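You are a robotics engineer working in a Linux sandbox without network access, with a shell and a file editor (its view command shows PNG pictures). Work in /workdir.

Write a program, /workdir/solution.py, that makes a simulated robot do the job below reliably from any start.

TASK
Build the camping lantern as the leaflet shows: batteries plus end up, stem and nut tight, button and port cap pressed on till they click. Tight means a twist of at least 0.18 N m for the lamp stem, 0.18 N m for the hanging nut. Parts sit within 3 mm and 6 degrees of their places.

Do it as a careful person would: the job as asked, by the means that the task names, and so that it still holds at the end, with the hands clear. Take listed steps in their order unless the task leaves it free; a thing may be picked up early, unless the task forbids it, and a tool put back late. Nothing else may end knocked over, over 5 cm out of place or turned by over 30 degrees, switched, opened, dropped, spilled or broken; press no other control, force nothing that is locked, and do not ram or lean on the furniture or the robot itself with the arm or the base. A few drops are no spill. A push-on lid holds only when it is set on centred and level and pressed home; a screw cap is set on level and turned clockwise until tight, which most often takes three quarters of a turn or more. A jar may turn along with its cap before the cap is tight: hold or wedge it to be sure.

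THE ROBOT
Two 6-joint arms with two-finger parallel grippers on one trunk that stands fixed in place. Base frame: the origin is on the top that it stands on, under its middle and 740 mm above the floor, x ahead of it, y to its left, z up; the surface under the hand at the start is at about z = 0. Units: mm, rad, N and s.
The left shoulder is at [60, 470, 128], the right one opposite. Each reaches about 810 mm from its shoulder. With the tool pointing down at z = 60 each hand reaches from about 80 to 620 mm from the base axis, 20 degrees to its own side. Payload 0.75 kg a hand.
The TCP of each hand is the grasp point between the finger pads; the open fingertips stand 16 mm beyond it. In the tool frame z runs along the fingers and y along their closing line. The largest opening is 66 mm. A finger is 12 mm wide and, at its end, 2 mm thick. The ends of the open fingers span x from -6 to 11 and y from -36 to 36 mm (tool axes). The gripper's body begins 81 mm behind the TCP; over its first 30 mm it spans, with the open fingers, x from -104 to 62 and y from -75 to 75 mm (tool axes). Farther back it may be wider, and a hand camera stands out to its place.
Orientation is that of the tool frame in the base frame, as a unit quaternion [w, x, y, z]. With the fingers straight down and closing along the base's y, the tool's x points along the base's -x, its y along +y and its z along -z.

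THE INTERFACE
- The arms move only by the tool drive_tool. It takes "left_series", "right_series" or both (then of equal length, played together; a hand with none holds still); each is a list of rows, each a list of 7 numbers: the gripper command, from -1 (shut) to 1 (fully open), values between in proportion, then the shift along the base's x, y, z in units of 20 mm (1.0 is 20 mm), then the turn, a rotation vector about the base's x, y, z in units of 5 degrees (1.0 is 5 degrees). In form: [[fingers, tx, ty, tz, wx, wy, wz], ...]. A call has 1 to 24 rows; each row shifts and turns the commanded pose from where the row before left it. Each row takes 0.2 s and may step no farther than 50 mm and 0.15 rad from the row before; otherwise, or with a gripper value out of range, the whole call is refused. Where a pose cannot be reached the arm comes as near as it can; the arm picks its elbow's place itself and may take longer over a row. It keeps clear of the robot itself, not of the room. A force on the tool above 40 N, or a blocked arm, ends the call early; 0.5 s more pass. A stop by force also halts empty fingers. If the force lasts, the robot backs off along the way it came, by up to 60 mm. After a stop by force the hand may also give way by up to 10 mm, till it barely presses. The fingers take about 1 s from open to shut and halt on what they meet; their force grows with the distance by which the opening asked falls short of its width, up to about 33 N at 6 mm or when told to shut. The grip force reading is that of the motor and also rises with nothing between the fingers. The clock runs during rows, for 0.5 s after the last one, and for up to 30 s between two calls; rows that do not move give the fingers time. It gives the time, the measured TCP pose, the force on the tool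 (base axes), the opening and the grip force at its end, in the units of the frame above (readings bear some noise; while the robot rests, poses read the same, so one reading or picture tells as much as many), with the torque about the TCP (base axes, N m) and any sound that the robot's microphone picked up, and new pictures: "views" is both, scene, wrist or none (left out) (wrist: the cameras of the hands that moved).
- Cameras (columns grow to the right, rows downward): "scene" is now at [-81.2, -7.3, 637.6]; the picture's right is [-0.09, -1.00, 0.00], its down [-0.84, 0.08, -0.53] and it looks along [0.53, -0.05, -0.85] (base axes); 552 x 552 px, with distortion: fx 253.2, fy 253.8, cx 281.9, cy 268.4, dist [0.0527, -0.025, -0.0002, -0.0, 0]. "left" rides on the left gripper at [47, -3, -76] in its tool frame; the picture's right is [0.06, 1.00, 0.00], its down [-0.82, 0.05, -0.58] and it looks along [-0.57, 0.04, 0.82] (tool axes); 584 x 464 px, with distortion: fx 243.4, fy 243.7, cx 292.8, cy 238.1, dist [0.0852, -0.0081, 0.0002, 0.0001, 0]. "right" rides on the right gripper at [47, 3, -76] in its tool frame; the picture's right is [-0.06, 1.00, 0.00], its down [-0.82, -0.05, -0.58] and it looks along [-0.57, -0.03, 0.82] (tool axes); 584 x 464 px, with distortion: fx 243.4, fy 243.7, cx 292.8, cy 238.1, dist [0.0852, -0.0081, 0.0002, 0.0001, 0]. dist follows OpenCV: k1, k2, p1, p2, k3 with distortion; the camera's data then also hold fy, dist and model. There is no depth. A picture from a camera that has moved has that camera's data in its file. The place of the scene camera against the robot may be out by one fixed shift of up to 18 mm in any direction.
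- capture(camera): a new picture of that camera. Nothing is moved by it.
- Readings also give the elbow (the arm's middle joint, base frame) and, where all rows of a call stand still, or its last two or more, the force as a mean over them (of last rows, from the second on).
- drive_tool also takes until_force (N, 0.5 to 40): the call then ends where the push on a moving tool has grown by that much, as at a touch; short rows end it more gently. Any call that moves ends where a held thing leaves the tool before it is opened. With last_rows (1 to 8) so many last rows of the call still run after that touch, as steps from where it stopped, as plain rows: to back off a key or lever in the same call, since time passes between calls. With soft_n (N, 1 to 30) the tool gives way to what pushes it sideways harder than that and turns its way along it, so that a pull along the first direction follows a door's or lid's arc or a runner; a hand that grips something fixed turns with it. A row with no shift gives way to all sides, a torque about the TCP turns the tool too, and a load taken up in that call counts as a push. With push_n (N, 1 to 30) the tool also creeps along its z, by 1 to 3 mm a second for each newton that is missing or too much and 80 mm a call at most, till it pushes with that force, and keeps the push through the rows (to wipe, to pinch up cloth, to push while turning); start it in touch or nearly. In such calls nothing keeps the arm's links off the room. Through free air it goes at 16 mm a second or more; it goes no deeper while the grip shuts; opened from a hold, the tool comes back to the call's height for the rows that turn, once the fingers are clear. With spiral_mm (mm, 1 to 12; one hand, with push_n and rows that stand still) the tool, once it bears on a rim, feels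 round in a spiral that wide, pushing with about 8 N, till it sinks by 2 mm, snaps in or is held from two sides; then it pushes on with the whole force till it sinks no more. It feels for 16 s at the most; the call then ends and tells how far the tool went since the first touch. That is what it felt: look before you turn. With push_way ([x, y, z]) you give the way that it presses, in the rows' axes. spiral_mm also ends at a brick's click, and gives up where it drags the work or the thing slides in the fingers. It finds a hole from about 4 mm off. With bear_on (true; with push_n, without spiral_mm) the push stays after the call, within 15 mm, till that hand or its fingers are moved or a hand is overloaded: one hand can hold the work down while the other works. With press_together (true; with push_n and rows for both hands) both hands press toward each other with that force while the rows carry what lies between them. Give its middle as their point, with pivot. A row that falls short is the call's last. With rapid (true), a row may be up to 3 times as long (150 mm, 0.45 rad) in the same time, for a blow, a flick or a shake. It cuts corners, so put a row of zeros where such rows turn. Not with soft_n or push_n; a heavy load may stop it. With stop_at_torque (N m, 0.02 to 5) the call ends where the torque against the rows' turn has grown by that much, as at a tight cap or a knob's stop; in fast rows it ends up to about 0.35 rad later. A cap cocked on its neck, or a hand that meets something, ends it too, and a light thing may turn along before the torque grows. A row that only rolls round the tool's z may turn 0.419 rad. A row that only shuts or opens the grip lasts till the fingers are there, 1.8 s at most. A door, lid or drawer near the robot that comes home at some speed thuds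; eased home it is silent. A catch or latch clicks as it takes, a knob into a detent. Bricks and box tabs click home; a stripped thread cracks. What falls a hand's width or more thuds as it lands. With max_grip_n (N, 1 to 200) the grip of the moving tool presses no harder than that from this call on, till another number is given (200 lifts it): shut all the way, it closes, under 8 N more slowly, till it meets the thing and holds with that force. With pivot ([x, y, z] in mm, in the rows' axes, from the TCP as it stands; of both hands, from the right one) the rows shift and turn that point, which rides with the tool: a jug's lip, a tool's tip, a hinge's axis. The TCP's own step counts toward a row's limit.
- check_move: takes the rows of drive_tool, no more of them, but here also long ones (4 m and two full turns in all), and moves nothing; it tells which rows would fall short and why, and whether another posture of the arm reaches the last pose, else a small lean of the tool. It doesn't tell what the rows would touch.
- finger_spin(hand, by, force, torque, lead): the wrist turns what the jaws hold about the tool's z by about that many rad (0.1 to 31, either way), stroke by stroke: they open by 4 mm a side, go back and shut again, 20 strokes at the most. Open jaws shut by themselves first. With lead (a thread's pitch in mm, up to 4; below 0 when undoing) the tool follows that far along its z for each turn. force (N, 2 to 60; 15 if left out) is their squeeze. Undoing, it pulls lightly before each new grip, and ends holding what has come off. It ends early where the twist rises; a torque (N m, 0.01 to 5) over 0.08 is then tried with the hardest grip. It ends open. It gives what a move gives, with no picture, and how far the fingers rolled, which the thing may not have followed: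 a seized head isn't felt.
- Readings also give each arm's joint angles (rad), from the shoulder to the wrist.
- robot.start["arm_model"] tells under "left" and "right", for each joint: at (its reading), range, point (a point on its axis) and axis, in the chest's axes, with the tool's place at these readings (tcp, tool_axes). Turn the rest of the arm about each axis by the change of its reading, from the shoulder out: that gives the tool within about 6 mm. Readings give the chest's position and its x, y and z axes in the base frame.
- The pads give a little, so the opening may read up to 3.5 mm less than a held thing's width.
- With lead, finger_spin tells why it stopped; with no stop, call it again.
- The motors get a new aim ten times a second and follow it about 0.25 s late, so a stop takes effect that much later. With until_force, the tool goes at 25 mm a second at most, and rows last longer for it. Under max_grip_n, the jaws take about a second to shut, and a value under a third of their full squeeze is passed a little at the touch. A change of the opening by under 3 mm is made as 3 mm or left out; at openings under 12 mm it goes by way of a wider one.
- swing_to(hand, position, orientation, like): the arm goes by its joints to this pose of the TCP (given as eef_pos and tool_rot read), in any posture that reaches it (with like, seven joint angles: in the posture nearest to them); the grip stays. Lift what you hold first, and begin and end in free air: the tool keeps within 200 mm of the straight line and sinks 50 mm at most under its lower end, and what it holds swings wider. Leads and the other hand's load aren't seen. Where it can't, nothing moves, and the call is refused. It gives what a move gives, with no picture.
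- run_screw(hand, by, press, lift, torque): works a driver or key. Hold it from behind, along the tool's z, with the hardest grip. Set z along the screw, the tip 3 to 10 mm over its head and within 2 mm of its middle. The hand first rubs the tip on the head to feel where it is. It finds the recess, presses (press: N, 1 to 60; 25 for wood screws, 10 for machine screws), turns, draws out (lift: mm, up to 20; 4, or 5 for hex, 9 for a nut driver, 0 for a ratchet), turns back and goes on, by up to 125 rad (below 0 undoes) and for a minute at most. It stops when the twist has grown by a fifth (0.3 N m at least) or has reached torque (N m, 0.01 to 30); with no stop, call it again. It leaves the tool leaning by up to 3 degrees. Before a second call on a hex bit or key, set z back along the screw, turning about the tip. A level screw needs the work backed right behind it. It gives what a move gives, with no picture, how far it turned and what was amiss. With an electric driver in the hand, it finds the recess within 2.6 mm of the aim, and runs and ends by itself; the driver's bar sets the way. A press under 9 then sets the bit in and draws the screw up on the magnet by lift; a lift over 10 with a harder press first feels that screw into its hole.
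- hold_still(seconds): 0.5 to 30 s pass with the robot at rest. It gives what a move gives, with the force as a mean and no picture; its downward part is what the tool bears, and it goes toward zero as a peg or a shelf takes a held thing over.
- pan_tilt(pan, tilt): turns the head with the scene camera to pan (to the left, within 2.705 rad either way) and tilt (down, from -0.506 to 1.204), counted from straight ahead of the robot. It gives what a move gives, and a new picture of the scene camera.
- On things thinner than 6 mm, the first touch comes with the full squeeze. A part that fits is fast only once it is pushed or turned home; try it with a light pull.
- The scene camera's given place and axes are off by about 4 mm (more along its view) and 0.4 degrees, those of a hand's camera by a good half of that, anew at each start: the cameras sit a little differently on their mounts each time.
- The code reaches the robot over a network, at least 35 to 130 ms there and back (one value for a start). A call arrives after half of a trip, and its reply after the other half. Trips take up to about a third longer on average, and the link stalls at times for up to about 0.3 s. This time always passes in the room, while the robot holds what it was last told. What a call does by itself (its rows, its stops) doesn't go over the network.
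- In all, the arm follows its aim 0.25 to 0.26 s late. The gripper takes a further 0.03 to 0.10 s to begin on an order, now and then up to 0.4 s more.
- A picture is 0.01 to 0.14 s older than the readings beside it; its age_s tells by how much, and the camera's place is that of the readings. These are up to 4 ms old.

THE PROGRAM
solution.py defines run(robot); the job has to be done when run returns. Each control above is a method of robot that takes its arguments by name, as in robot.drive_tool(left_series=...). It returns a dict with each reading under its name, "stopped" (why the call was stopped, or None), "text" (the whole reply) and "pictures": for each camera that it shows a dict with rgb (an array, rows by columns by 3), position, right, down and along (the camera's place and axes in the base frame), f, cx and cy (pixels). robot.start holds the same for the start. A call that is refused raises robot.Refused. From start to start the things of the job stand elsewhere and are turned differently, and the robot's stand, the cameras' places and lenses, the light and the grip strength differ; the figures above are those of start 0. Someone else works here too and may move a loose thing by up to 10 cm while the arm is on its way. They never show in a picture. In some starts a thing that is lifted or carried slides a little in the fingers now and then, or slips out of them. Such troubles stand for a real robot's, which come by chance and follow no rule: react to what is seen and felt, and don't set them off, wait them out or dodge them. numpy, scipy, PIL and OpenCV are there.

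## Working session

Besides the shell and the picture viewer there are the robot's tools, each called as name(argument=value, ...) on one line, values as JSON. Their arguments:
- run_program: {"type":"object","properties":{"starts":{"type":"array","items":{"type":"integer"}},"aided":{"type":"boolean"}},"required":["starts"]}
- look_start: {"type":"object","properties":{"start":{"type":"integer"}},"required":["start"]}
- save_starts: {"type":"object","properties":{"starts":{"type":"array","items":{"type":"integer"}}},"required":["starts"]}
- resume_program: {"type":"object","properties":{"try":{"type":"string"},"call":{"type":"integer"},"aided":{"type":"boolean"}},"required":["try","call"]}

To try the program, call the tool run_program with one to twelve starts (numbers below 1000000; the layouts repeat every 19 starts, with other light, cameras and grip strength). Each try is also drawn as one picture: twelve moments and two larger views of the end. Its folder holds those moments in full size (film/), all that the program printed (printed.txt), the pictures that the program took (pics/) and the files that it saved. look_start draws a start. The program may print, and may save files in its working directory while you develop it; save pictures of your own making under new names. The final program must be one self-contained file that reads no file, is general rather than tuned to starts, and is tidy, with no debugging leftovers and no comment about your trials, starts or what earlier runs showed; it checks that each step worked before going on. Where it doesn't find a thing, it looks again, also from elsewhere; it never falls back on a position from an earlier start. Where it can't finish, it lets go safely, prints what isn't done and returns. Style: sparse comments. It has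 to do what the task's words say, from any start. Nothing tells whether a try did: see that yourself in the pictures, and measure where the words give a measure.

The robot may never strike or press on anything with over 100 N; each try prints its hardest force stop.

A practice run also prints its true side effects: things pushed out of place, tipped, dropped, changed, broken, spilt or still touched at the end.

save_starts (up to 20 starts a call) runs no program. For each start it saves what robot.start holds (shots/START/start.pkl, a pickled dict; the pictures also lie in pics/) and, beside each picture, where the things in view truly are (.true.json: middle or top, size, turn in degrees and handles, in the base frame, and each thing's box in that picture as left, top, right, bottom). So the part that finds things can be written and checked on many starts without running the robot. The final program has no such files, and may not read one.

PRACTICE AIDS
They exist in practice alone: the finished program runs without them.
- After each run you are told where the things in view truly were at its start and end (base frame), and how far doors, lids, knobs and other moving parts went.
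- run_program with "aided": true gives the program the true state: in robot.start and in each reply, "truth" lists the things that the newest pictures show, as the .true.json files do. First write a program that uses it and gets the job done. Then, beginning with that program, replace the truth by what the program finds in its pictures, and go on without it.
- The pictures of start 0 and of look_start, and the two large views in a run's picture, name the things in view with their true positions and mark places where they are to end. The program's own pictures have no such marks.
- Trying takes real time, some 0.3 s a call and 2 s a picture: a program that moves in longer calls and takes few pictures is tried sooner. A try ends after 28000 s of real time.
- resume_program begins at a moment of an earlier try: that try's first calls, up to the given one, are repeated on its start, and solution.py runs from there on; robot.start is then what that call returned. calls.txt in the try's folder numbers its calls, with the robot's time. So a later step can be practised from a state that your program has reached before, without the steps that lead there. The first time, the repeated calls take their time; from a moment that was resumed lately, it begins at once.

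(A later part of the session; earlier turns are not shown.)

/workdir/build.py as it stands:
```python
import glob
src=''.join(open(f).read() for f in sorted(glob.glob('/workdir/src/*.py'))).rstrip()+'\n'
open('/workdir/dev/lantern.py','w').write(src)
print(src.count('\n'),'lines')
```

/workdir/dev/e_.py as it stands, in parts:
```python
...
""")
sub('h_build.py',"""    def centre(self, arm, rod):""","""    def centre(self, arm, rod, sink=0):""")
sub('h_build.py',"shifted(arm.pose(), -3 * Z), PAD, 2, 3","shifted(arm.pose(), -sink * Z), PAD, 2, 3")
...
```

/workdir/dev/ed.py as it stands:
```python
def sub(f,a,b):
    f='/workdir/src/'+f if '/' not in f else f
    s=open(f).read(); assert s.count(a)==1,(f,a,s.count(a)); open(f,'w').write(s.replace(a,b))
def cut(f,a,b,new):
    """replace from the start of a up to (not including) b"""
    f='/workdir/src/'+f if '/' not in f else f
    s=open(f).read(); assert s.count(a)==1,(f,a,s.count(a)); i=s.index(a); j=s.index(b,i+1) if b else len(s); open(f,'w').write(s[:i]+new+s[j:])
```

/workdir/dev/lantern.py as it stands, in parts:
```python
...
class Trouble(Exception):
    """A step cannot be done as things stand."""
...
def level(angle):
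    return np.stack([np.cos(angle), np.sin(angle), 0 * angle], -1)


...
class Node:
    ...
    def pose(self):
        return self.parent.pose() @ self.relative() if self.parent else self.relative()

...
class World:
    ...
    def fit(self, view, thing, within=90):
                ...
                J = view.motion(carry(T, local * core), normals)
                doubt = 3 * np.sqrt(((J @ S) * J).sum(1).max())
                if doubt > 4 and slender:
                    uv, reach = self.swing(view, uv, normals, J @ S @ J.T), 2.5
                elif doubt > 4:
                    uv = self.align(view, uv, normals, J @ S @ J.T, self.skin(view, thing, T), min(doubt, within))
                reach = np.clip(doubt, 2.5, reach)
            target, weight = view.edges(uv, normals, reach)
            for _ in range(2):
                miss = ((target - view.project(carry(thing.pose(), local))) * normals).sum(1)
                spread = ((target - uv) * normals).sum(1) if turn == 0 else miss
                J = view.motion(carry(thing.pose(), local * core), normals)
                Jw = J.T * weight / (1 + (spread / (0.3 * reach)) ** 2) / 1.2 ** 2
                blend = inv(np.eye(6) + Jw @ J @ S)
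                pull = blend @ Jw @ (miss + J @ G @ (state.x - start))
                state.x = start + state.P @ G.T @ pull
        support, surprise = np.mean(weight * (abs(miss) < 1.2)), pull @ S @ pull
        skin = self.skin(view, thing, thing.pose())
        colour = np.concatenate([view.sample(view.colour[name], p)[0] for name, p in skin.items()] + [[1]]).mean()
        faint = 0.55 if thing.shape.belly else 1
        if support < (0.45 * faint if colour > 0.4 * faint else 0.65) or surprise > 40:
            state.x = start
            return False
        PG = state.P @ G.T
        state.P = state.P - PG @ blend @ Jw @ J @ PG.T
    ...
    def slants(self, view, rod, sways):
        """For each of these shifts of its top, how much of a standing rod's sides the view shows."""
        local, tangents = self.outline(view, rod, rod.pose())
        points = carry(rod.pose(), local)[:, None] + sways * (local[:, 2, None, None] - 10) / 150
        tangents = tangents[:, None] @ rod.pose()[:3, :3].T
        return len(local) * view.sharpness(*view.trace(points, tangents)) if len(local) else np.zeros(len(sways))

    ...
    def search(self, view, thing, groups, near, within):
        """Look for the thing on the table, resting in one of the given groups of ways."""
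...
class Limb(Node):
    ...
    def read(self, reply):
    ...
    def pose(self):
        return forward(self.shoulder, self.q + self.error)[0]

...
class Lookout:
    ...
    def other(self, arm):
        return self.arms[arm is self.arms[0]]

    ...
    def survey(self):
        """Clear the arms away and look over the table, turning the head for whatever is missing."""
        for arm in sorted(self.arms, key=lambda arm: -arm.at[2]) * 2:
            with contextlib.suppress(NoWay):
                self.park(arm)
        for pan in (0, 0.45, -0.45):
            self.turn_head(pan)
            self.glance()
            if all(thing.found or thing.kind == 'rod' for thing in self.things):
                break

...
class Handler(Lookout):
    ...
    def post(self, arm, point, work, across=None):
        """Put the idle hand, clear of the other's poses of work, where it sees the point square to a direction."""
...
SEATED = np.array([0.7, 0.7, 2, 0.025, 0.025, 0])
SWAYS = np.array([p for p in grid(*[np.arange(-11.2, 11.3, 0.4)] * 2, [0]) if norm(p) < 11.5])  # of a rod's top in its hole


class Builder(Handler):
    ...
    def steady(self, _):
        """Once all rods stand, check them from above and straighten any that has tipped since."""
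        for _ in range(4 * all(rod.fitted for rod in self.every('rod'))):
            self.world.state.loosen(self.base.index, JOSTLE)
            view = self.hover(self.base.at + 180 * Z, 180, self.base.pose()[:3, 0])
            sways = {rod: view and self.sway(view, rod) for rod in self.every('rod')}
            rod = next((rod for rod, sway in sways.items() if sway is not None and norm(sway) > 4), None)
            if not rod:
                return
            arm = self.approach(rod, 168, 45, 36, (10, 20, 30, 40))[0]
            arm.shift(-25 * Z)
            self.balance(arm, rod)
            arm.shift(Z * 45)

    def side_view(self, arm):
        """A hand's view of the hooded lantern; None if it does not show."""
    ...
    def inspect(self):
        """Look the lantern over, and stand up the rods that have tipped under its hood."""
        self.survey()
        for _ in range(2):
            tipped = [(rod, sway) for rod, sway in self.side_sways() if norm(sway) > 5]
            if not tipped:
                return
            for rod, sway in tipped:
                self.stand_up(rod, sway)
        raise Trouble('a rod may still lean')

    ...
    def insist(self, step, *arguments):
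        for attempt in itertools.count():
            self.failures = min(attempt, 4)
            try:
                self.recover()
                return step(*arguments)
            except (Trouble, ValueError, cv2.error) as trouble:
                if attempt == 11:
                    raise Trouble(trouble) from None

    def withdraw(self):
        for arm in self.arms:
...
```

View /workdir/v/z.png

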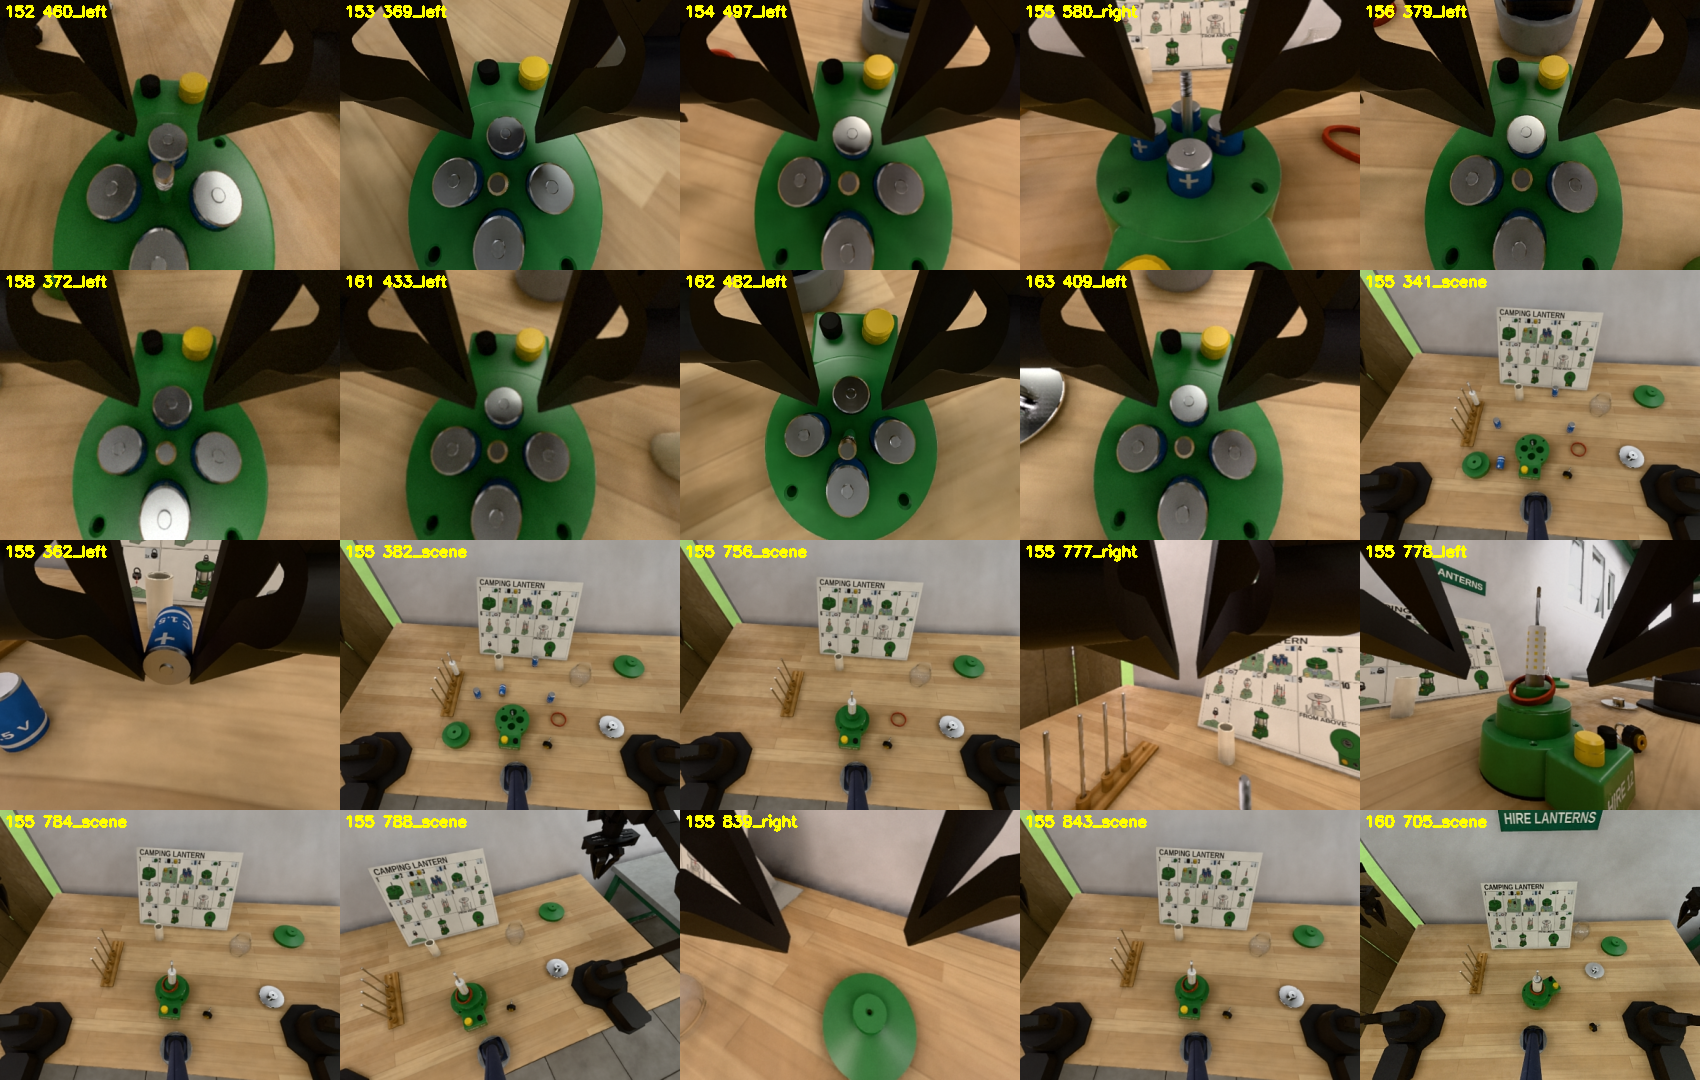

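```bash
cd /workdir/dev; python - <<'E'
from ed import *
sub('h_build.py',"""            with contextlib.suppress(NoWay):
                self.post(arm, self.base.at + 100 * Z, [self.other(arm).pose()], level(self.base.yaw + turn))
                if view := self.side_view(arm):
                    scores.append([self.world.slants(view, rod, SWAYS) for rod in rods])
        if len(scores) < 2:
""","""            for _ in range(2):
                with contextlib.suppress(NoWay):
                    self.post(arm, self.base.at + 100 * Z, [self.other(arm).pose()], level(self.base.yaw + turn))
                    if view := self.side_view(arm):
                        scores.append([self.world.slants(view, rod, SWAYS) for rod in rods])
                    break
                self.survey()
        if len(scores) < 2:
""")
sub('h_build.py',"if norm(sway) > 5]","if norm(sway) > TIPPED]")
sub('h_build.py',"sway is not None and norm(sway) > 4)","sway is not None and norm(sway) > TIPPED)")
sub('h_build.py',"""of a rod's top in its hole
""","""of a rod's top in its hole
TIPPED = 4
""")
sub('h_build.py',"""                    raise Trouble(trouble) from None
""","""                    raise Trouble(trouble) from None
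                print(f'Trying again because {trouble}.')
""")
E
cd ..; python build.py; python - <<'E'
import ast,re,collections
s=open('/workdir/dev/lantern.py').read(); t=ast.parse(s); words=collections.Counter(re.findall(r'\w+',s))
names=[n.name for n in ast.walk(t) if isinstance(n,(ast.FunctionDef,ast.ClassDef))]+[x.id for n in t.body if isinstance(n,ast.Assign) for x in ast.walk(n.targets[0]) if isinstance(x,ast.Name)]
print('unused',[n for n in names if words[n]<2]); print(max(map(len,s.splitlines())))
print([l.strip() for l in s.splitlines() if re.search(r'open\(|print\(|truth|pickle|import os',l)])
print(*[l.split('#',1)[1] for l in s.splitlines() if '#' in l and '---' not in l],sep='\n')
E
```

```text
2245 lines
unused ['TIP']
135
["print(f'The {thing.kind} was pressed three times, but no click was heard.')", "print(f'Trying again because {trouble}.')", 'print(f"Stopped because {trouble}. Not done: {\', \'.join(left)}.")', "print(f'The hands could not be cleared away: {trouble}.')"]
 radius, height and half-axis of the outer and inner bulge of a glass
 nothing shows within the silhouette
 how far the sight is free
 the width of a shiny rod tells nothing of its distance
 the robot lets no hand in
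 the middle of a grip in the tool frame
 height on the thing when it stands and when it lies, width there, squeeze
 of what can be gripped by its ends
 the jaws turn it square
 best borne by a pad, not by friction
 heights of a part's foot: clear of what it goes on, where fits begin, as far as it is lowered, and home
 of a rod's top in its hole
 the globe drives the seal home
 rods tip at any jolt
 this sweeps leaning rods under its rim
 a cap that seems lower has slid in the fingers
 the readings of a level hand are less true
 rocking it levels the seal
 an empty well has much the same outline
```

```bash
cd /workdir; sed -i '/^TIP = /d' src/e_arm.py; python build.py; cp dev/lantern.py solution.py; cp dev/lantern.py keep/lantern_057.py; python -c "import solution; print(solution.TIPPED)"; rm -rf __pycache__
```

```text
2244 lines
4
```

run_program(starts=[164,165,166,167,168,169,170,171,172,173,174,175])

```text
start 164: the program ran to its end; ended at 2476 s after 1399 calls; force stops 0; side effects: none; picture: runs/057_start164/film.png
truly, at the start (base frame, mm): lantern base middle [304.0, 72.0, 50.0], turned -94.0 degrees; large battery middle [300.0, 296.0, 25.0], turned 168.0 degrees; guard rod middle [262.0, 421.0, 88.0], turned -94.0 degrees; large battery middle [362.0, 504.0, 25.0], turned 140.0 degrees; guard rod middle [305.0, 418.0, 88.0], turned -94.0 degrees; large battery middle [213.0, 551.0, 25.0], turned 15.0 degrees; guard rod middle [348.0, 415.0, 88.0], turned -94.0 degrees; large battery middle [142.0, 216.0, 25.0], turned -42.0 degrees; guard rod middle [391.0, 412.0, 88.0], turned -94.0 degrees; battery cover middle [417.0, 246.0, 23.0], turned -95.0 degrees; diffuser tube middle [425.0, 339.0, 37.0], turned 37.0 degrees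; globe seal middle [104.0, -50.0, 4.0], turned 115.0 degrees; lantern globe middle [435.0, -148.0, 50.0], turned -84.0 degrees; reflector disc middle [300.0, -85.0, 12.0], turned -177.0 degrees; lantern hood middle [360.0, -291.0, 20.0], turned 105.0 degrees; lamp stem middle [447.0, 409.0, 76.0], turned -94.0 degrees
truly, at the end (base frame, mm): lantern base middle [231.0, 46.0, 50.0], turned -98.0 degrees; guard rod middle [207.0, 10.0, 100.0], turned -53.0 degrees; guard rod middle [218.0, 87.0, 100.0], turned -129.0 degrees; guard rod middle [295.0, 76.0, 100.0], turned 141.0 degrees; battery cover middle [251.0, 43.0, 65.0], turned -75.0 degrees; diffuser tube middle [250.0, 44.0, 125.0], turned -7.0 degrees; globe seal middle [251.0, 43.0, 74.0], turned 83.0 degrees; lantern globe middle [251.0, 44.0, 128.0], turned -29.0 degrees; reflector disc middle [251.0, 44.0, 183.0], turned 175.0 degrees; lantern hood middle [251.0, 43.0, 192.0], turned 83.0 degrees; lamp stem middle [251.0, 43.0, 156.0], turned 145.0 degrees; hanging nut middle [251.0, 43.0, 234.0], turned 128.0 degrees; dimmer button middle [169.0, 73.0, 51.0], turned 93.0 degrees; port cap middle [164.0, 35.0, 50.0], turned 140.0 degrees; rod holder middle [357.0, 415.0, 18.0], turned -94.0 degrees

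start 165: the program ran to its end; ended at 2509 s after 1485 calls; force stops 0; side effects: none; picture: runs/057_start165/film.png
truly, at the start (base frame, mm): lantern base middle [411.0, 9.0, 50.0], turned -175.0 degrees; large battery middle [199.0, 99.0, 25.0], turned 117.0 degrees; guard rod middle [275.0, 296.0, 88.0], turned -86.0 degrees; large battery middle [291.0, 440.0, 25.0], turned 150.0 degrees; guard rod middle [318.0, 299.0, 88.0], turned -86.0 degrees; large battery middle [240.0, 230.0, 25.0], turned 170.0 degrees; guard rod middle [361.0, 302.0, 88.0], turned -86.0 degrees; large battery middle [294.0, 205.0, 25.0], turned -165.0 degrees; guard rod middle [404.0, 305.0, 88.0], turned -86.0 degrees; battery cover middle [432.0, 189.0, 23.0], turned 150.0 degrees; diffuser tube middle [121.0, 299.0, 37.0], turned -3.0 degrees; globe seal middle [288.0, -82.0, 4.0], turned -26.0 degrees; lantern globe middle [496.0, -427.0, 50.0], turned 178.0 degrees; reflector disc middle [400.0, -212.0, 12.0], turned -97.0 degrees; lantern hood middle [277.0, -385.0, 20.0], turned 100.0 degrees; lamp stem middle [460.0, 309.0, 76.0], turned -86.0 degrees
truly, at the end (base frame, mm): lantern base middle [267.0, 49.0, 50.0], turned 111.0 degrees; guard rod middle [270.0, 92.0, 100.0], turned -159.0 degrees; guard rod middle [226.0, -8.0, 100.0], turned 159.0 degrees; guard rod middle [198.0, 64.0, 100.0], turned -128.0 degrees; battery cover middle [248.0, 42.0, 65.0], turned 123.0 degrees; diffuser tube middle [248.0, 43.0, 125.0], turned -2.0 degrees; globe seal middle [248.0, 42.0, 74.0], turned 45.0 degrees; lantern globe middle [248.0, 42.0, 128.0], turned -82.0 degrees; reflector disc middle [248.0, 43.0, 183.0], turned -52.0 degrees; lantern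 hood middle [249.0, 42.0, 192.0], turned 97.0 degrees; lamp stem middle [248.0, 42.0, 156.0], turned -126.0 degrees; hanging nut middle [248.0, 42.0, 234.0], turned 139.0 degrees; dimmer button middle [334.0, 56.0, 51.0], turned 116.0 degrees; port cap middle [320.0, 91.0, 50.0], turned -24.0 degrees; rod holder middle [369.0, 303.0, 18.0], turned -86.0 degrees
Trying again because the seal is not where it was.

start 166: the program ran to its end; ended at 2408 s after 1369 calls; force stops 0; side effects: none; picture: runs/057_start166/film.png
truly, at the start (base frame, mm): lantern base middle [286.0, 9.0, 50.0], turned -83.0 degrees; large battery middle [401.0, -91.0, 25.0], turned 145.0 degrees; guard rod middle [317.0, 355.0, 88.0], turned -82.0 degrees; large battery middle [336.0, -116.0, 25.0], turned -136.0 degrees; guard rod middle [359.0, 361.0, 88.0], turned -82.0 degrees; large battery middle [355.0, 266.0, 25.0], turned 78.0 degrees; guard rod middle [402.0, 368.0, 88.0], turned -82.0 degrees; large battery middle [154.0, 85.0, 25.0], turned 110.0 degrees; guard rod middle [444.0, 374.0, 88.0], turned -82.0 degrees; battery cover middle [376.0, 165.0, 23.0], turned -75.0 degrees; diffuser tube middle [137.0, 241.0, 37.0], turned -7.0 degrees; globe seal middle [237.0, 133.0, 4.0], turned -146.0 degrees; lantern globe middle [473.0, -180.0, 50.0], turned -93.0 degrees; reflector disc middle [346.0, -219.0, 12.0], turned 75.0 degrees; lantern hood middle [581.0, -324.0, 20.0], turned -80.0 degrees; lamp stem middle [500.0, 382.0, 76.0], turned -82.0 degrees
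truly, at the end (base frame, mm): lantern base middle [195.0, 13.0, 50.0], turned -70.0 degrees; guard rod middle [191.0, -30.0, 100.0], turned -161.0 degrees; guard rod middle [164.0, 42.0, 100.0], turned -103.0 degrees; guard rod middle [237.0, 69.0, 100.0], turned 167.0 degrees; battery cover middle [214.0, 19.0, 65.0], turned -104.0 degrees; diffuser tube middle [214.0, 20.0, 125.0], turned -7.0 degrees; globe seal middle [214.0, 19.0, 74.0], turned -163.0 degrees; lantern globe middle [214.0, 19.0, 128.0], turned -62.0 degrees; lantern hood middle [213.0, 20.0, 192.0], turned -25.0 degrees; lamp stem middle [214.0, 20.0, 156.0], turned -27.0 degrees; hanging nut middle [214.0, 20.0, 234.0], turned 162.0 degrees; dimmer button middle [128.0, 7.0, 51.0], turned 145.0 degrees; port cap middle [141.0, -28.0, 50.0], turned 66.0 degrees; rod holder middle [411.0, 369.0, 18.0], turned -82.0 degrees

start 167: the program ran to its end; ended at 3272 s after 1886 calls; force stops 1, the hardest at 40 N; side effects: none; picture: runs/057_start167/film.png
truly, at the start (base frame, mm): lantern base middle [304.0, 111.0, 50.0], turned -177.0 degrees; large battery middle [101.0, 65.0, 25.0], turned 30.0 degrees; guard rod middle [189.0, 404.0, 88.0], turned -84.0 degrees; large battery middle [444.0, 117.0, 25.0], turned -18.0 degrees; guard rod middle [232.0, 409.0, 88.0], turned -84.0 degrees; large battery middle [166.0, 70.0, 25.0], turned 81.0 degrees; guard rod middle [275.0, 413.0, 88.0], turned -84.0 degrees; large battery middle [490.0, 435.0, 25.0], turned -151.0 degrees; guard rod middle [317.0, 417.0, 88.0], turned -84.0 degrees; battery cover middle [299.0, 285.0, 23.0], turned -44.0 degrees; diffuser tube middle [187.0, 147.0, 37.0], turned 115.0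 degrees; globe seal middle [309.0, -125.0, 4.0], turned 66.0 degrees; lantern globe middle [444.0, -77.0, 50.0], turned 11.0 degrees; reflector disc middle [158.0, -221.0, 12.0], turned 62.0 degrees; lantern hood middle [540.0, -244.0, 20.0], turned -161.0 degrees; lamp stem middle [373.0, 423.0, 76.0], turned -84.0 degrees
truly, at the end (base frame, mm): lantern base middle [259.0, 57.0, 50.0], turned 150.0 degrees; guard rod middle [235.0, 92.0, 100.0], turned -124.0 degrees; guard rod middle [302.0, 53.0, 100.0], turned 144.0 degrees; guard rod middle [263.0, -14.0, 100.0], turned -140.0 degrees; guard rod middle [196.0, 25.0, 100.0], turned -72.0 degrees; battery cover middle [249.0, 39.0, 65.0], turned -88.0 degrees; diffuser tube middle [249.0, 38.0, 125.0], turned 138.0 degrees; globe seal middle [250.0, 39.0, 74.0], turned 94.0 degrees; lantern globe middle [249.0, 39.0, 128.0], turned 39.0 degrees; lantern hood middle [249.0, 40.0, 192.0], turned -58.0 degrees; lamp stem middle [249.0, 39.0, 156.0], turned 24.0 degrees; hanging nut middle [249.0, 39.0, 234.0], turned -134.0 degrees; dimmer button middle [307.0, 104.0, 51.0], turned -7.0 degrees; port cap middle [274.0, 123.0, 50.0], turned -9.0 degrees; rod holder middle [282.0, 414.0, 18.0], turned -84.0 degrees
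Trying again because the cap is not where it was.
Trying again because the stem fell off.
Trying again because the stem had to be moved.
Trying again because the hood slipped in the fingers.
Trying again because a rod may still lean.
Trying again because a rod may still lean.

start 168: the program ran to its end; ended at 2441 s after 1384 calls; force stops 0; side effects: none; picture: runs/057_start168/film.png
truly, at the start (base frame, mm): lantern base middle [283.0, 62.0, 50.0], turned -82.0 degrees; large battery middle [400.0, 188.0, 25.0], turned -29.0 degrees; guard rod middle [308.0, 424.0, 88.0], turned -83.0 degrees; large battery middle [226.0, 422.0, 25.0], turned 129.0 degrees; guard rod middle [351.0, 429.0, 88.0], turned -83.0 degrees; large battery middle [113.0, 200.0, 25.0], turned -153.0 degrees; guard rod middle [393.0, 434.0, 88.0], turned -83.0 degrees; large battery middle [344.0, 364.0, 25.0], turned -151.0 degrees; guard rod middle [436.0, 439.0, 88.0], turned -83.0 degrees; battery cover middle [291.0, 224.0, 23.0], turned -95.0 degrees; diffuser tube middle [201.0, 515.0, 37.0], turned -176.0 degrees; globe seal middle [123.0, -78.0, 4.0], turned 39.0 degrees; lantern globe middle [262.0, -334.0, 50.0], turned 175.0 degrees; reflector disc middle [362.0, -116.0, 12.0], turned -180.0 degrees; lantern hood middle [447.0, -277.0, 20.0], turned -179.0 degrees; lamp stem middle [492.0, 445.0, 76.0], turned -83.0 degrees
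truly, at the end (base frame, mm): lantern base middle [166.0, 61.0, 50.0], turned -92.0 degrees; guard rod middle [146.0, 23.0, 100.0], turned 152.0 degrees; guard rod middle [148.0, 100.0, 100.0], turned -124.0 degrees; guard rod middle [226.0, 98.0, 100.0], turned 148.0 degrees; battery cover middle [185.0, 60.0, 65.0], turned -123.0 degrees; diffuser tube middle [187.0, 61.0, 125.0], turned -27.0 degrees; globe seal middle [185.0, 60.0, 74.0], turned 39.0 degrees; lantern globe middle [186.0, 60.0, 128.0], turned -143.0 degrees; reflector disc middle [185.0, 61.0, 183.0], turned 161.0 degrees; lantern hood middle [185.0, 61.0, 192.0], turned -135.0 degrees; lamp stem middle [186.0, 61.0, 156.0], turned 136.0 degrees; hanging nut middle [186.0, 61.0, 234.0], turned -153.0 degrees; dimmer button middle [101.0, 81.0, 51.0], turned 50.0 degrees; port cap middle [100.0, 43.0, 50.0], turned -179.0 degrees; rod holder middle [402.0, 435.0, 18.0], turned -83.0 degrees
Trying again because the base is not where it was.

start 169: the program ran to its end; ended at 2700 s after 1640 calls; force stops 1, the hardest at 40 N; side effects: none; picture: runs/057_start169/film.png
truly, at the start (base frame, mm): lantern base middle [336.0, -120.0, 50.0], turned -90.0 degrees; large battery middle [151.0, 327.0, 25.0], turned -13.0 degrees; guard rod middle [263.0, 248.0, 88.0], turned -92.0 degrees; large battery middle [198.0, 193.0, 25.0], turned 158.0 degrees; guard rod middle [306.0, 246.0, 88.0], turned -92.0 degrees; large battery middle [446.0, 154.0, 25.0], turned -144.0 degrees; guard rod middle [349.0, 245.0, 88.0], turned -92.0 degrees; large battery middle [404.0, 13.0, 25.0], turned 141.0 degrees; guard rod middle [392.0, 243.0, 88.0], turned -92.0 degrees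; battery cover middle [305.0, 122.0, 23.0], turned -79.0 degrees; diffuser tube middle [157.0, -36.0, 37.0], turned 56.0 degrees; globe seal middle [170.0, -345.0, 4.0], turned 177.0 degrees; lantern globe middle [407.0, -332.0, 50.0], turned -115.0 degrees; reflector disc middle [273.0, -425.0, 12.0], turned -91.0 degrees; lantern hood middle [581.0, -409.0, 20.0], turned 174.0 degrees; lamp stem middle [448.0, 241.0, 76.0], turned -92.0 degrees
truly, at the end (base frame, mm): lantern base middle [169.0, -29.0, 50.0], turned -69.0 degrees; guard rod middle [165.0, -72.0, 100.0], turned -143.0 degrees; guard rod middle [138.0, 0.0, 100.0], turned -101.0 degrees; guard rod middle [209.0, 28.0, 100.0], turned 170.0 degrees; guard rod middle [237.0, -44.0, 100.0], turned -114.0 degrees; battery cover middle [188.0, -23.0, 65.0], turned -96.0 degrees; diffuser tube middle [187.0, -24.0, 125.0], turned 71.0 degrees; globe seal middle [188.0, -23.0, 74.0], turned 5.0 degrees; lantern globe middle [188.0, -23.0, 128.0], turned -68.0 degrees; lantern hood middle [187.0, -23.0, 192.0], turned -117.0 degrees; lamp stem middle [187.0, -22.0, 156.0], turned -39.0 degrees; hanging nut middle [187.0, -22.0, 234.0], turned -170.0 degrees; dimmer button middle [101.0, -36.0, 51.0], turned -110.0 degrees; port cap middle [115.0, -71.0, 50.0], turned -20.0 degrees; rod holder middle [357.0, 245.0, 18.0], turned -92.0 degrees
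Trying again because the battery is not where it was.
Trying again because the globe does not go on.

start 170: the program ran to its end; ended at 2380 s after 1457 calls; force stops 0; side effects: none; picture: runs/057_start170/film.png
truly, at the start (base frame, mm): lantern base middle [327.0, -6.0, 50.0], turned -80.0 degrees; large battery middle [325.0, -144.0, 25.0], turned -106.0 degrees; guard rod middle [281.0, 393.0, 88.0], turned -86.0 degrees; large battery middle [587.0, 415.0, 25.0], turned -174.0 degrees; guard rod middle [324.0, 396.0, 88.0], turned -86.0 degrees; large battery middle [453.0, 304.0, 25.0], turned 148.0 degrees; guard rod middle [367.0, 399.0, 88.0], turned -86.0 degrees; large battery middle [340.0, 272.0, 25.0], turned -71.0 degrees; guard rod middle [410.0, 402.0, 88.0], turned -86.0 degrees; battery cover middle [356.0, 164.0, 23.0], turned -137.0 degrees; diffuser tube middle [152.0, 294.0, 37.0], turned 82.0 degrees; globe seal middle [139.0, -194.0, 4.0], turned 108.0 degrees; lantern globe middle [244.0, -397.0, 50.0], turned -149.0 degrees; reflector disc middle [351.0, -228.0, 12.0], turned -99.0 degrees; lantern hood middle [521.0, -370.0, 20.0], turned -69.0 degrees; lamp stem middle [466.0, 406.0, 76.0], turned -86.0 degrees
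truly, at the end (base frame, mm): lantern base middle [232.0, 32.0, 50.0], turned -62.0 degrees; guard rod middle [234.0, -10.0, 100.0], turned -167.0 degrees; guard rod middle [197.0, 58.0, 100.0], turned -94.0 degrees; guard rod middle [266.0, 94.0, 100.0], turned 180.0 degrees; battery cover middle [250.0, 41.0, 65.0], turned -150.0 degrees; diffuser tube middle [250.0, 41.0, 125.0], turned 74.0 degrees; globe seal middle [250.0, 41.0, 74.0], turned 180.0 degrees; lantern globe middle [250.0, 42.0, 128.0], turned 173.0 degrees; reflector disc middle [250.0, 43.0, 183.0], turned -64.0 degrees; lantern hood middle [250.0, 42.0, 192.0], turned -26.0 degrees; lamp stem middle [250.0, 42.0, 156.0], turned -108.0 degrees; hanging nut middle [250.0, 42.0, 234.0], turned 133.0 degrees; dimmer button middle [166.0, 18.0, 51.0], turned -46.0 degrees; port cap middle [184.0, -16.0, 50.0], turned -85.0 degrees; rod holder middle [376.0, 399.0, 18.0], turned -86.0 degrees
Trying again because the button is not where it was.
Trying again because the nut had to be moved.

start 171: the program ran to its end; ended at 2509 s after 1432 calls; force stops 1, the hardest at 45 N; side effects: none; picture: runs/057_start171/film.png
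truly, at the start (base frame, mm): lantern base middle [345.0, -82.0, 50.0], turned -79.0 degrees; large battery middle [230.0, 55.0, 25.0], turned -58.0 degrees; guard rod middle [188.0, 276.0, 88.0], turned -85.0 degrees; large battery middle [482.0, -76.0, 25.0], turned 81.0 degrees; guard rod middle [230.0, 280.0, 88.0], turned -85.0 degrees; large battery middle [443.0, 200.0, 25.0], turned 167.0 degrees; guard rod middle [273.0, 283.0, 88.0], turned -85.0 degrees; large battery middle [331.0, 96.0, 25.0], turned -145.0 degrees; guard rod middle [316.0, 287.0, 88.0], turned -85.0 degrees; battery cover middle [446.0, 74.0, 23.0], turned -88.0 degrees; diffuser tube middle [142.0, 130.0, 37.0], turned -80.0 degrees; globe seal middle [344.0, -464.0, 4.0], turned 83.0 degrees; lantern globe middle [455.0, -290.0, 50.0], turned -91.0 degrees; reflector disc middle [309.0, -289.0, 12.0], turned -91.0 degrees; lantern hood middle [574.0, -441.0, 20.0], turned 113.0 degrees; lamp stem middle [372.0, 292.0, 76.0], turned -85.0 degrees
truly, at the end (base frame, mm): lantern base middle [239.0, 26.0, 50.0], turned -14.0 degrees; guard rod middle [271.0, -2.0, 100.0], turned -75.0 degrees; guard rod middle [197.0, 18.0, 100.0], turned -63.0 degrees; guard rod middle [217.0, 92.0, 100.0], turned -134.0 degrees; guard rod middle [291.0, 73.0, 100.0], turned 134.0 degrees; battery cover middle [243.0, 45.0, 65.0], turned -118.0 degrees; diffuser tube middle [243.0, 45.0, 125.0], turned -66.0 degrees; globe seal middle [243.0, 45.0, 74.0], turned -133.0 degrees; lantern globe middle [243.0, 46.0, 128.0], turned -4.0 degrees; lantern hood middle [243.0, 46.0, 192.0], turned 170.0 degrees; lamp stem middle [244.0, 45.0, 156.0], turned -108.0 degrees; hanging nut middle [244.0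, 45.0, 234.0], turned -130.0 degrees; dimmer button middle [205.0, -33.0, 51.0], turned -91.0 degrees; port cap middle [242.0, -42.0, 50.0], turned -59.0 degrees; rod holder middle [282.0, 285.0, 18.0], turned -85.0 degrees
Trying again because the cap did not click.

start 172: the program ran to its end; ended at 2515 s after 1365 calls; force stops 0; side effects: none; picture: runs/057_start172/film.png
truly, at the start (base frame, mm): lantern base middle [188.0, -11.0, 50.0], turned -43.0 degrees; large battery middle [328.0, -215.0, 25.0], turned -156.0 degrees; guard rod middle [320.0, 348.0, 88.0], turned -80.0 degrees; large battery middle [122.0, 197.0, 25.0], turned 13.0 degrees; guard rod middle [362.0, 356.0, 88.0], turned -80.0 degrees; large battery middle [290.0, 272.0, 25.0], turned -177.0 degrees; guard rod middle [405.0, 364.0, 88.0], turned -80.0 degrees; large battery middle [348.0, 287.0, 25.0], turned -30.0 degrees; guard rod middle [447.0, 372.0, 88.0], turned -80.0 degrees; battery cover middle [393.0, 185.0, 23.0], turned -19.0 degrees; diffuser tube middle [106.0, 257.0, 37.0], turned 58.0 degrees; globe seal middle [443.0, -160.0, 4.0], turned 2.0 degrees; lantern globe middle [572.0, -185.0, 50.0], turned -9.0 degrees; reflector disc middle [372.0, -8.0, 12.0], turned -151.0 degrees; lantern hood middle [597.0, -352.0, 20.0], turned 158.0 degrees; lamp stem middle [502.0, 382.0, 76.0], turned -80.0 degrees
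truly, at the end (base frame, mm): lantern base middle [187.0, -9.0, 50.0], turned -43.0 degrees; guard rod middle [203.0, -49.0, 100.0], turned -118.0 degrees; guard rod middle [146.0, 3.0, 100.0], turned -90.0 degrees; guard rod middle [199.0, 60.0, 100.0], turned -160.0 degrees; battery cover middle [201.0, 6.0, 65.0], turned -65.0 degrees; diffuser tube middle [202.0, 6.0, 125.0], turned 59.0 degrees; globe seal middle [201.0, 6.0, 74.0], turned -56.0 degrees; lantern globe middle [202.0, 6.0, 128.0], turned 35.0 degrees; lantern hood middle [201.0, 6.0, 192.0], turned -146.0 degrees; hanging nut middle [201.0, 6.0, 234.0], turned -136.0 degrees; dimmer button middle [130.0, -45.0, 51.0], turned -177.0 degrees; port cap middle [158.0, -70.0, 50.0], turned -142.0 degrees; rod holder middle [413.0, 366.0, 18.0], turned -79.0 degrees

start 173: the program ran to its end; ended at 2667 s after 1729 calls; force stops 0; side effects: none; picture: runs/057_start173/film.png
truly, at the start (base frame, mm): lantern base middle [276.0, -69.0, 50.0], turned -94.0 degrees; large battery middle [162.0, 103.0, 25.0], turned 166.0 degrees; guard rod middle [298.0, 291.0, 88.0], turned -94.0 degrees; large battery middle [349.0, 379.0, 25.0], turned -118.0 degrees; guard rod middle [340.0, 288.0, 88.0], turned -94.0 degrees; large battery middle [58.0, 258.0, 25.0], turned 100.0 degrees; guard rod middle [383.0, 285.0, 88.0], turned -94.0 degrees; large battery middle [160.0, 36.0, 25.0], turned -27.0 degrees; guard rod middle [426.0, 283.0, 88.0], turned -94.0 degrees; battery cover middle [360.0, 136.0, 23.0], turned -94.0 degrees; diffuser tube middle [181.0, 322.0, 37.0], turned -18.0 degrees; globe seal middle [109.0, -204.0, 4.0], turned 130.0 degrees; lantern globe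 middle [380.0, -292.0, 50.0], turned -81.0 degrees; reflector disc middle [223.0, -376.0, 12.0], turned -85.0 degrees; lantern hood middle [379.0, -485.0, 20.0], turned 121.0 degrees; lamp stem middle [482.0, 279.0, 76.0], turned -94.0 degrees
truly, at the end (base frame, mm): lantern base middle [180.0, -20.0, 50.0], turned -83.0 degrees; guard rod middle [167.0, -61.0, 100.0], turned -163.0 degrees; guard rod middle [157.0, 15.0, 100.0], turned -123.0 degrees; guard rod middle [233.0, 26.0, 100.0], turned 155.0 degrees; battery cover middle [200.0, -17.0, 65.0], turned -106.0 degrees; diffuser tube middle [200.0, -18.0, 125.0], turned -41.0 degrees; globe seal middle [200.0, -17.0, 74.0], turned 130.0 degrees; lantern globe middle [200.0, -18.0, 128.0], turned -40.0 degrees; reflector disc middle [200.0, -18.0, 183.0], turned -21.0 degrees; lantern hood middle [199.0, -18.0, 192.0], turned -172.0 degrees; lamp stem middle [200.0, -18.0, 156.0], turned -116.0 degrees; hanging nut middle [200.0, -18.0, 234.0], turned 124.0 degrees; dimmer button middle [113.0, -11.0, 51.0], turned 10.0 degrees; port cap middle [118.0, -48.0, 50.0], turned -81.0 degrees; rod holder middle [389.0, 287.0, 18.0], turned -94.0 degrees
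Trying again because the rod is not in its hole.

start 174: the program ran to its end; ended at 2705 s after 1550 calls; force stops 0; side effects: none; picture: runs/057_start174/film.png
truly, at the start (base frame, mm): lantern base middle [371.0, -70.0, 50.0], turned -94.0 degrees; large battery middle [205.0, -56.0, 25.0], turned -61.0 degrees; guard rod middle [250.0, 272.0, 88.0], turned -93.0 degrees; large battery middle [197.0, 127.0, 25.0], turned -175.0 degrees; guard rod middle [293.0, 270.0, 88.0], turned -93.0 degrees; large battery middle [261.0, 25.0, 25.0], turned -173.0 degrees; guard rod middle [335.0, 268.0, 88.0], turned -93.0 degrees; large battery middle [505.0, -87.0, 25.0], turned 36.0 degrees; guard rod middle [378.0, 266.0, 88.0], turned -93.0 degrees; battery cover middle [387.0, 123.0, 23.0], turned -80.0 degrees; diffuser tube middle [486.0, 77.0, 37.0], turned -136.0 degrees; globe seal middle [222.0, -167.0, 4.0], turned -97.0 degrees; lantern globe middle [403.0, -266.0, 50.0], turned 154.0 degrees; reflector disc middle [192.0, -359.0, 12.0], turned 95.0 degrees; lantern hood middle [492.0, -513.0, 20.0], turned 85.0 degrees; lamp stem middle [434.0, 263.0, 76.0], turned -93.0 degrees
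truly, at the end (base frame, mm): lantern base middle [190.0, 16.0, 50.0], turned -80.0 degrees; guard rod middle [178.0, -25.0, 100.0], turned -169.0 degrees; guard rod middle [165.0, 51.0, 100.0], turned -112.0 degrees; guard rod middle [241.0, 64.0, 100.0], turned 156.0 degrees; battery cover middle [209.0, 20.0, 65.0], turned -110.0 degrees; diffuser tube middle [209.0, 18.0, 125.0], turned 177.0 degrees; globe seal middle [209.0, 20.0, 74.0], turned -176.0 degrees; lantern globe middle [209.0, 20.0, 128.0], turned -168.0 degrees; reflector disc middle [210.0, 20.0, 183.0], turned -17.0 degrees; lantern hood middle [209.0, 20.0, 192.0], turned 170.0 degrees; lamp stem middle [209.0, 19.0, 156.0], turned -114.0 degrees; hanging nut middle [209.0, 19.0, 234.0], turned -168.0 degrees; dimmer button middle [123.0, 23.0, 51.0], turned 9.0 degrees; port cap middle [129.0, -15.0, 50.0], turned -179.0 degrees; rod holder middle [342.0, 271.0, 18.0], turned -92.0 degrees

start 175: the program ran to its end; ended at 2443 s after 1357 calls; force stops 0; side effects: none; picture: runs/057_start175/film.png
truly, at the start (base frame, mm): lantern base middle [232.0, -30.0, 50.0], turned -94.0 degrees; large battery middle [345.0, -108.0, 25.0], turned 90.0 degrees; guard rod middle [228.0, 303.0, 88.0], turned -92.0 degrees; large battery middle [366.0, 413.0, 25.0], turned -43.0 degrees; guard rod middle [271.0, 301.0, 88.0], turned -92.0 degrees; large battery middle [417.0, 225.0, 25.0], turned -116.0 degrees; guard rod middle [314.0, 300.0, 88.0], turned -92.0 degrees; large battery middle [185.0, 169.0, 25.0], turned -29.0 degrees; guard rod middle [357.0, 298.0, 88.0], turned -92.0 degrees; battery cover middle [286.0, 120.0, 23.0], turned 13.0 degrees; diffuser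 tube middle [441.0, 410.0, 37.0], turned 179.0 degrees; globe seal middle [-25.0, -219.0, 4.0], turned -15.0 degrees; lantern globe middle [461.0, -298.0, 50.0], turned -24.0 degrees; reflector disc middle [227.0, -300.0, 12.0], turned -115.0 degrees; lantern hood middle [429.0, -449.0, 20.0], turned -83.0 degrees; lamp stem middle [413.0, 296.0, 76.0], turned -92.0 degrees
truly, at the end (base frame, mm): lantern base middle [156.0, -19.0, 50.0], turned -97.0 degrees; guard rod middle [133.0, -55.0, 100.0], turned -169.0 degrees; guard rod middle [142.0, 21.0, 100.0], turned -129.0 degrees; guard rod middle [219.0, 12.0, 100.0], turned 141.0 degrees; battery cover middle [176.0, -22.0, 65.0], turned -4.0 degrees; diffuser tube middle [176.0, -21.0, 125.0], turned 103.0 degrees; globe seal middle [176.0, -22.0, 74.0], turned -67.0 degrees; lantern globe middle [175.0, -22.0, 128.0], turned 14.0 degrees; reflector disc middle [176.0, -21.0, 183.0], turned -77.0 degrees; lantern hood middle [175.0, -21.0, 192.0], turned -14.0 degrees; lamp stem middle [176.0, -22.0, 156.0], turned -129.0 degrees; hanging nut middle [176.0, -22.0, 234.0], turned -121.0 degrees; dimmer button middle [93.0, 7.0, 51.0], turned -55.0 degrees; port cap middle [89.0, -31.0, 50.0], turned -21.0 degrees; rod holder middle [322.0, 301.0, 18.0], turned -92.0 degrees
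Trying again because the seal is not where it was.
```

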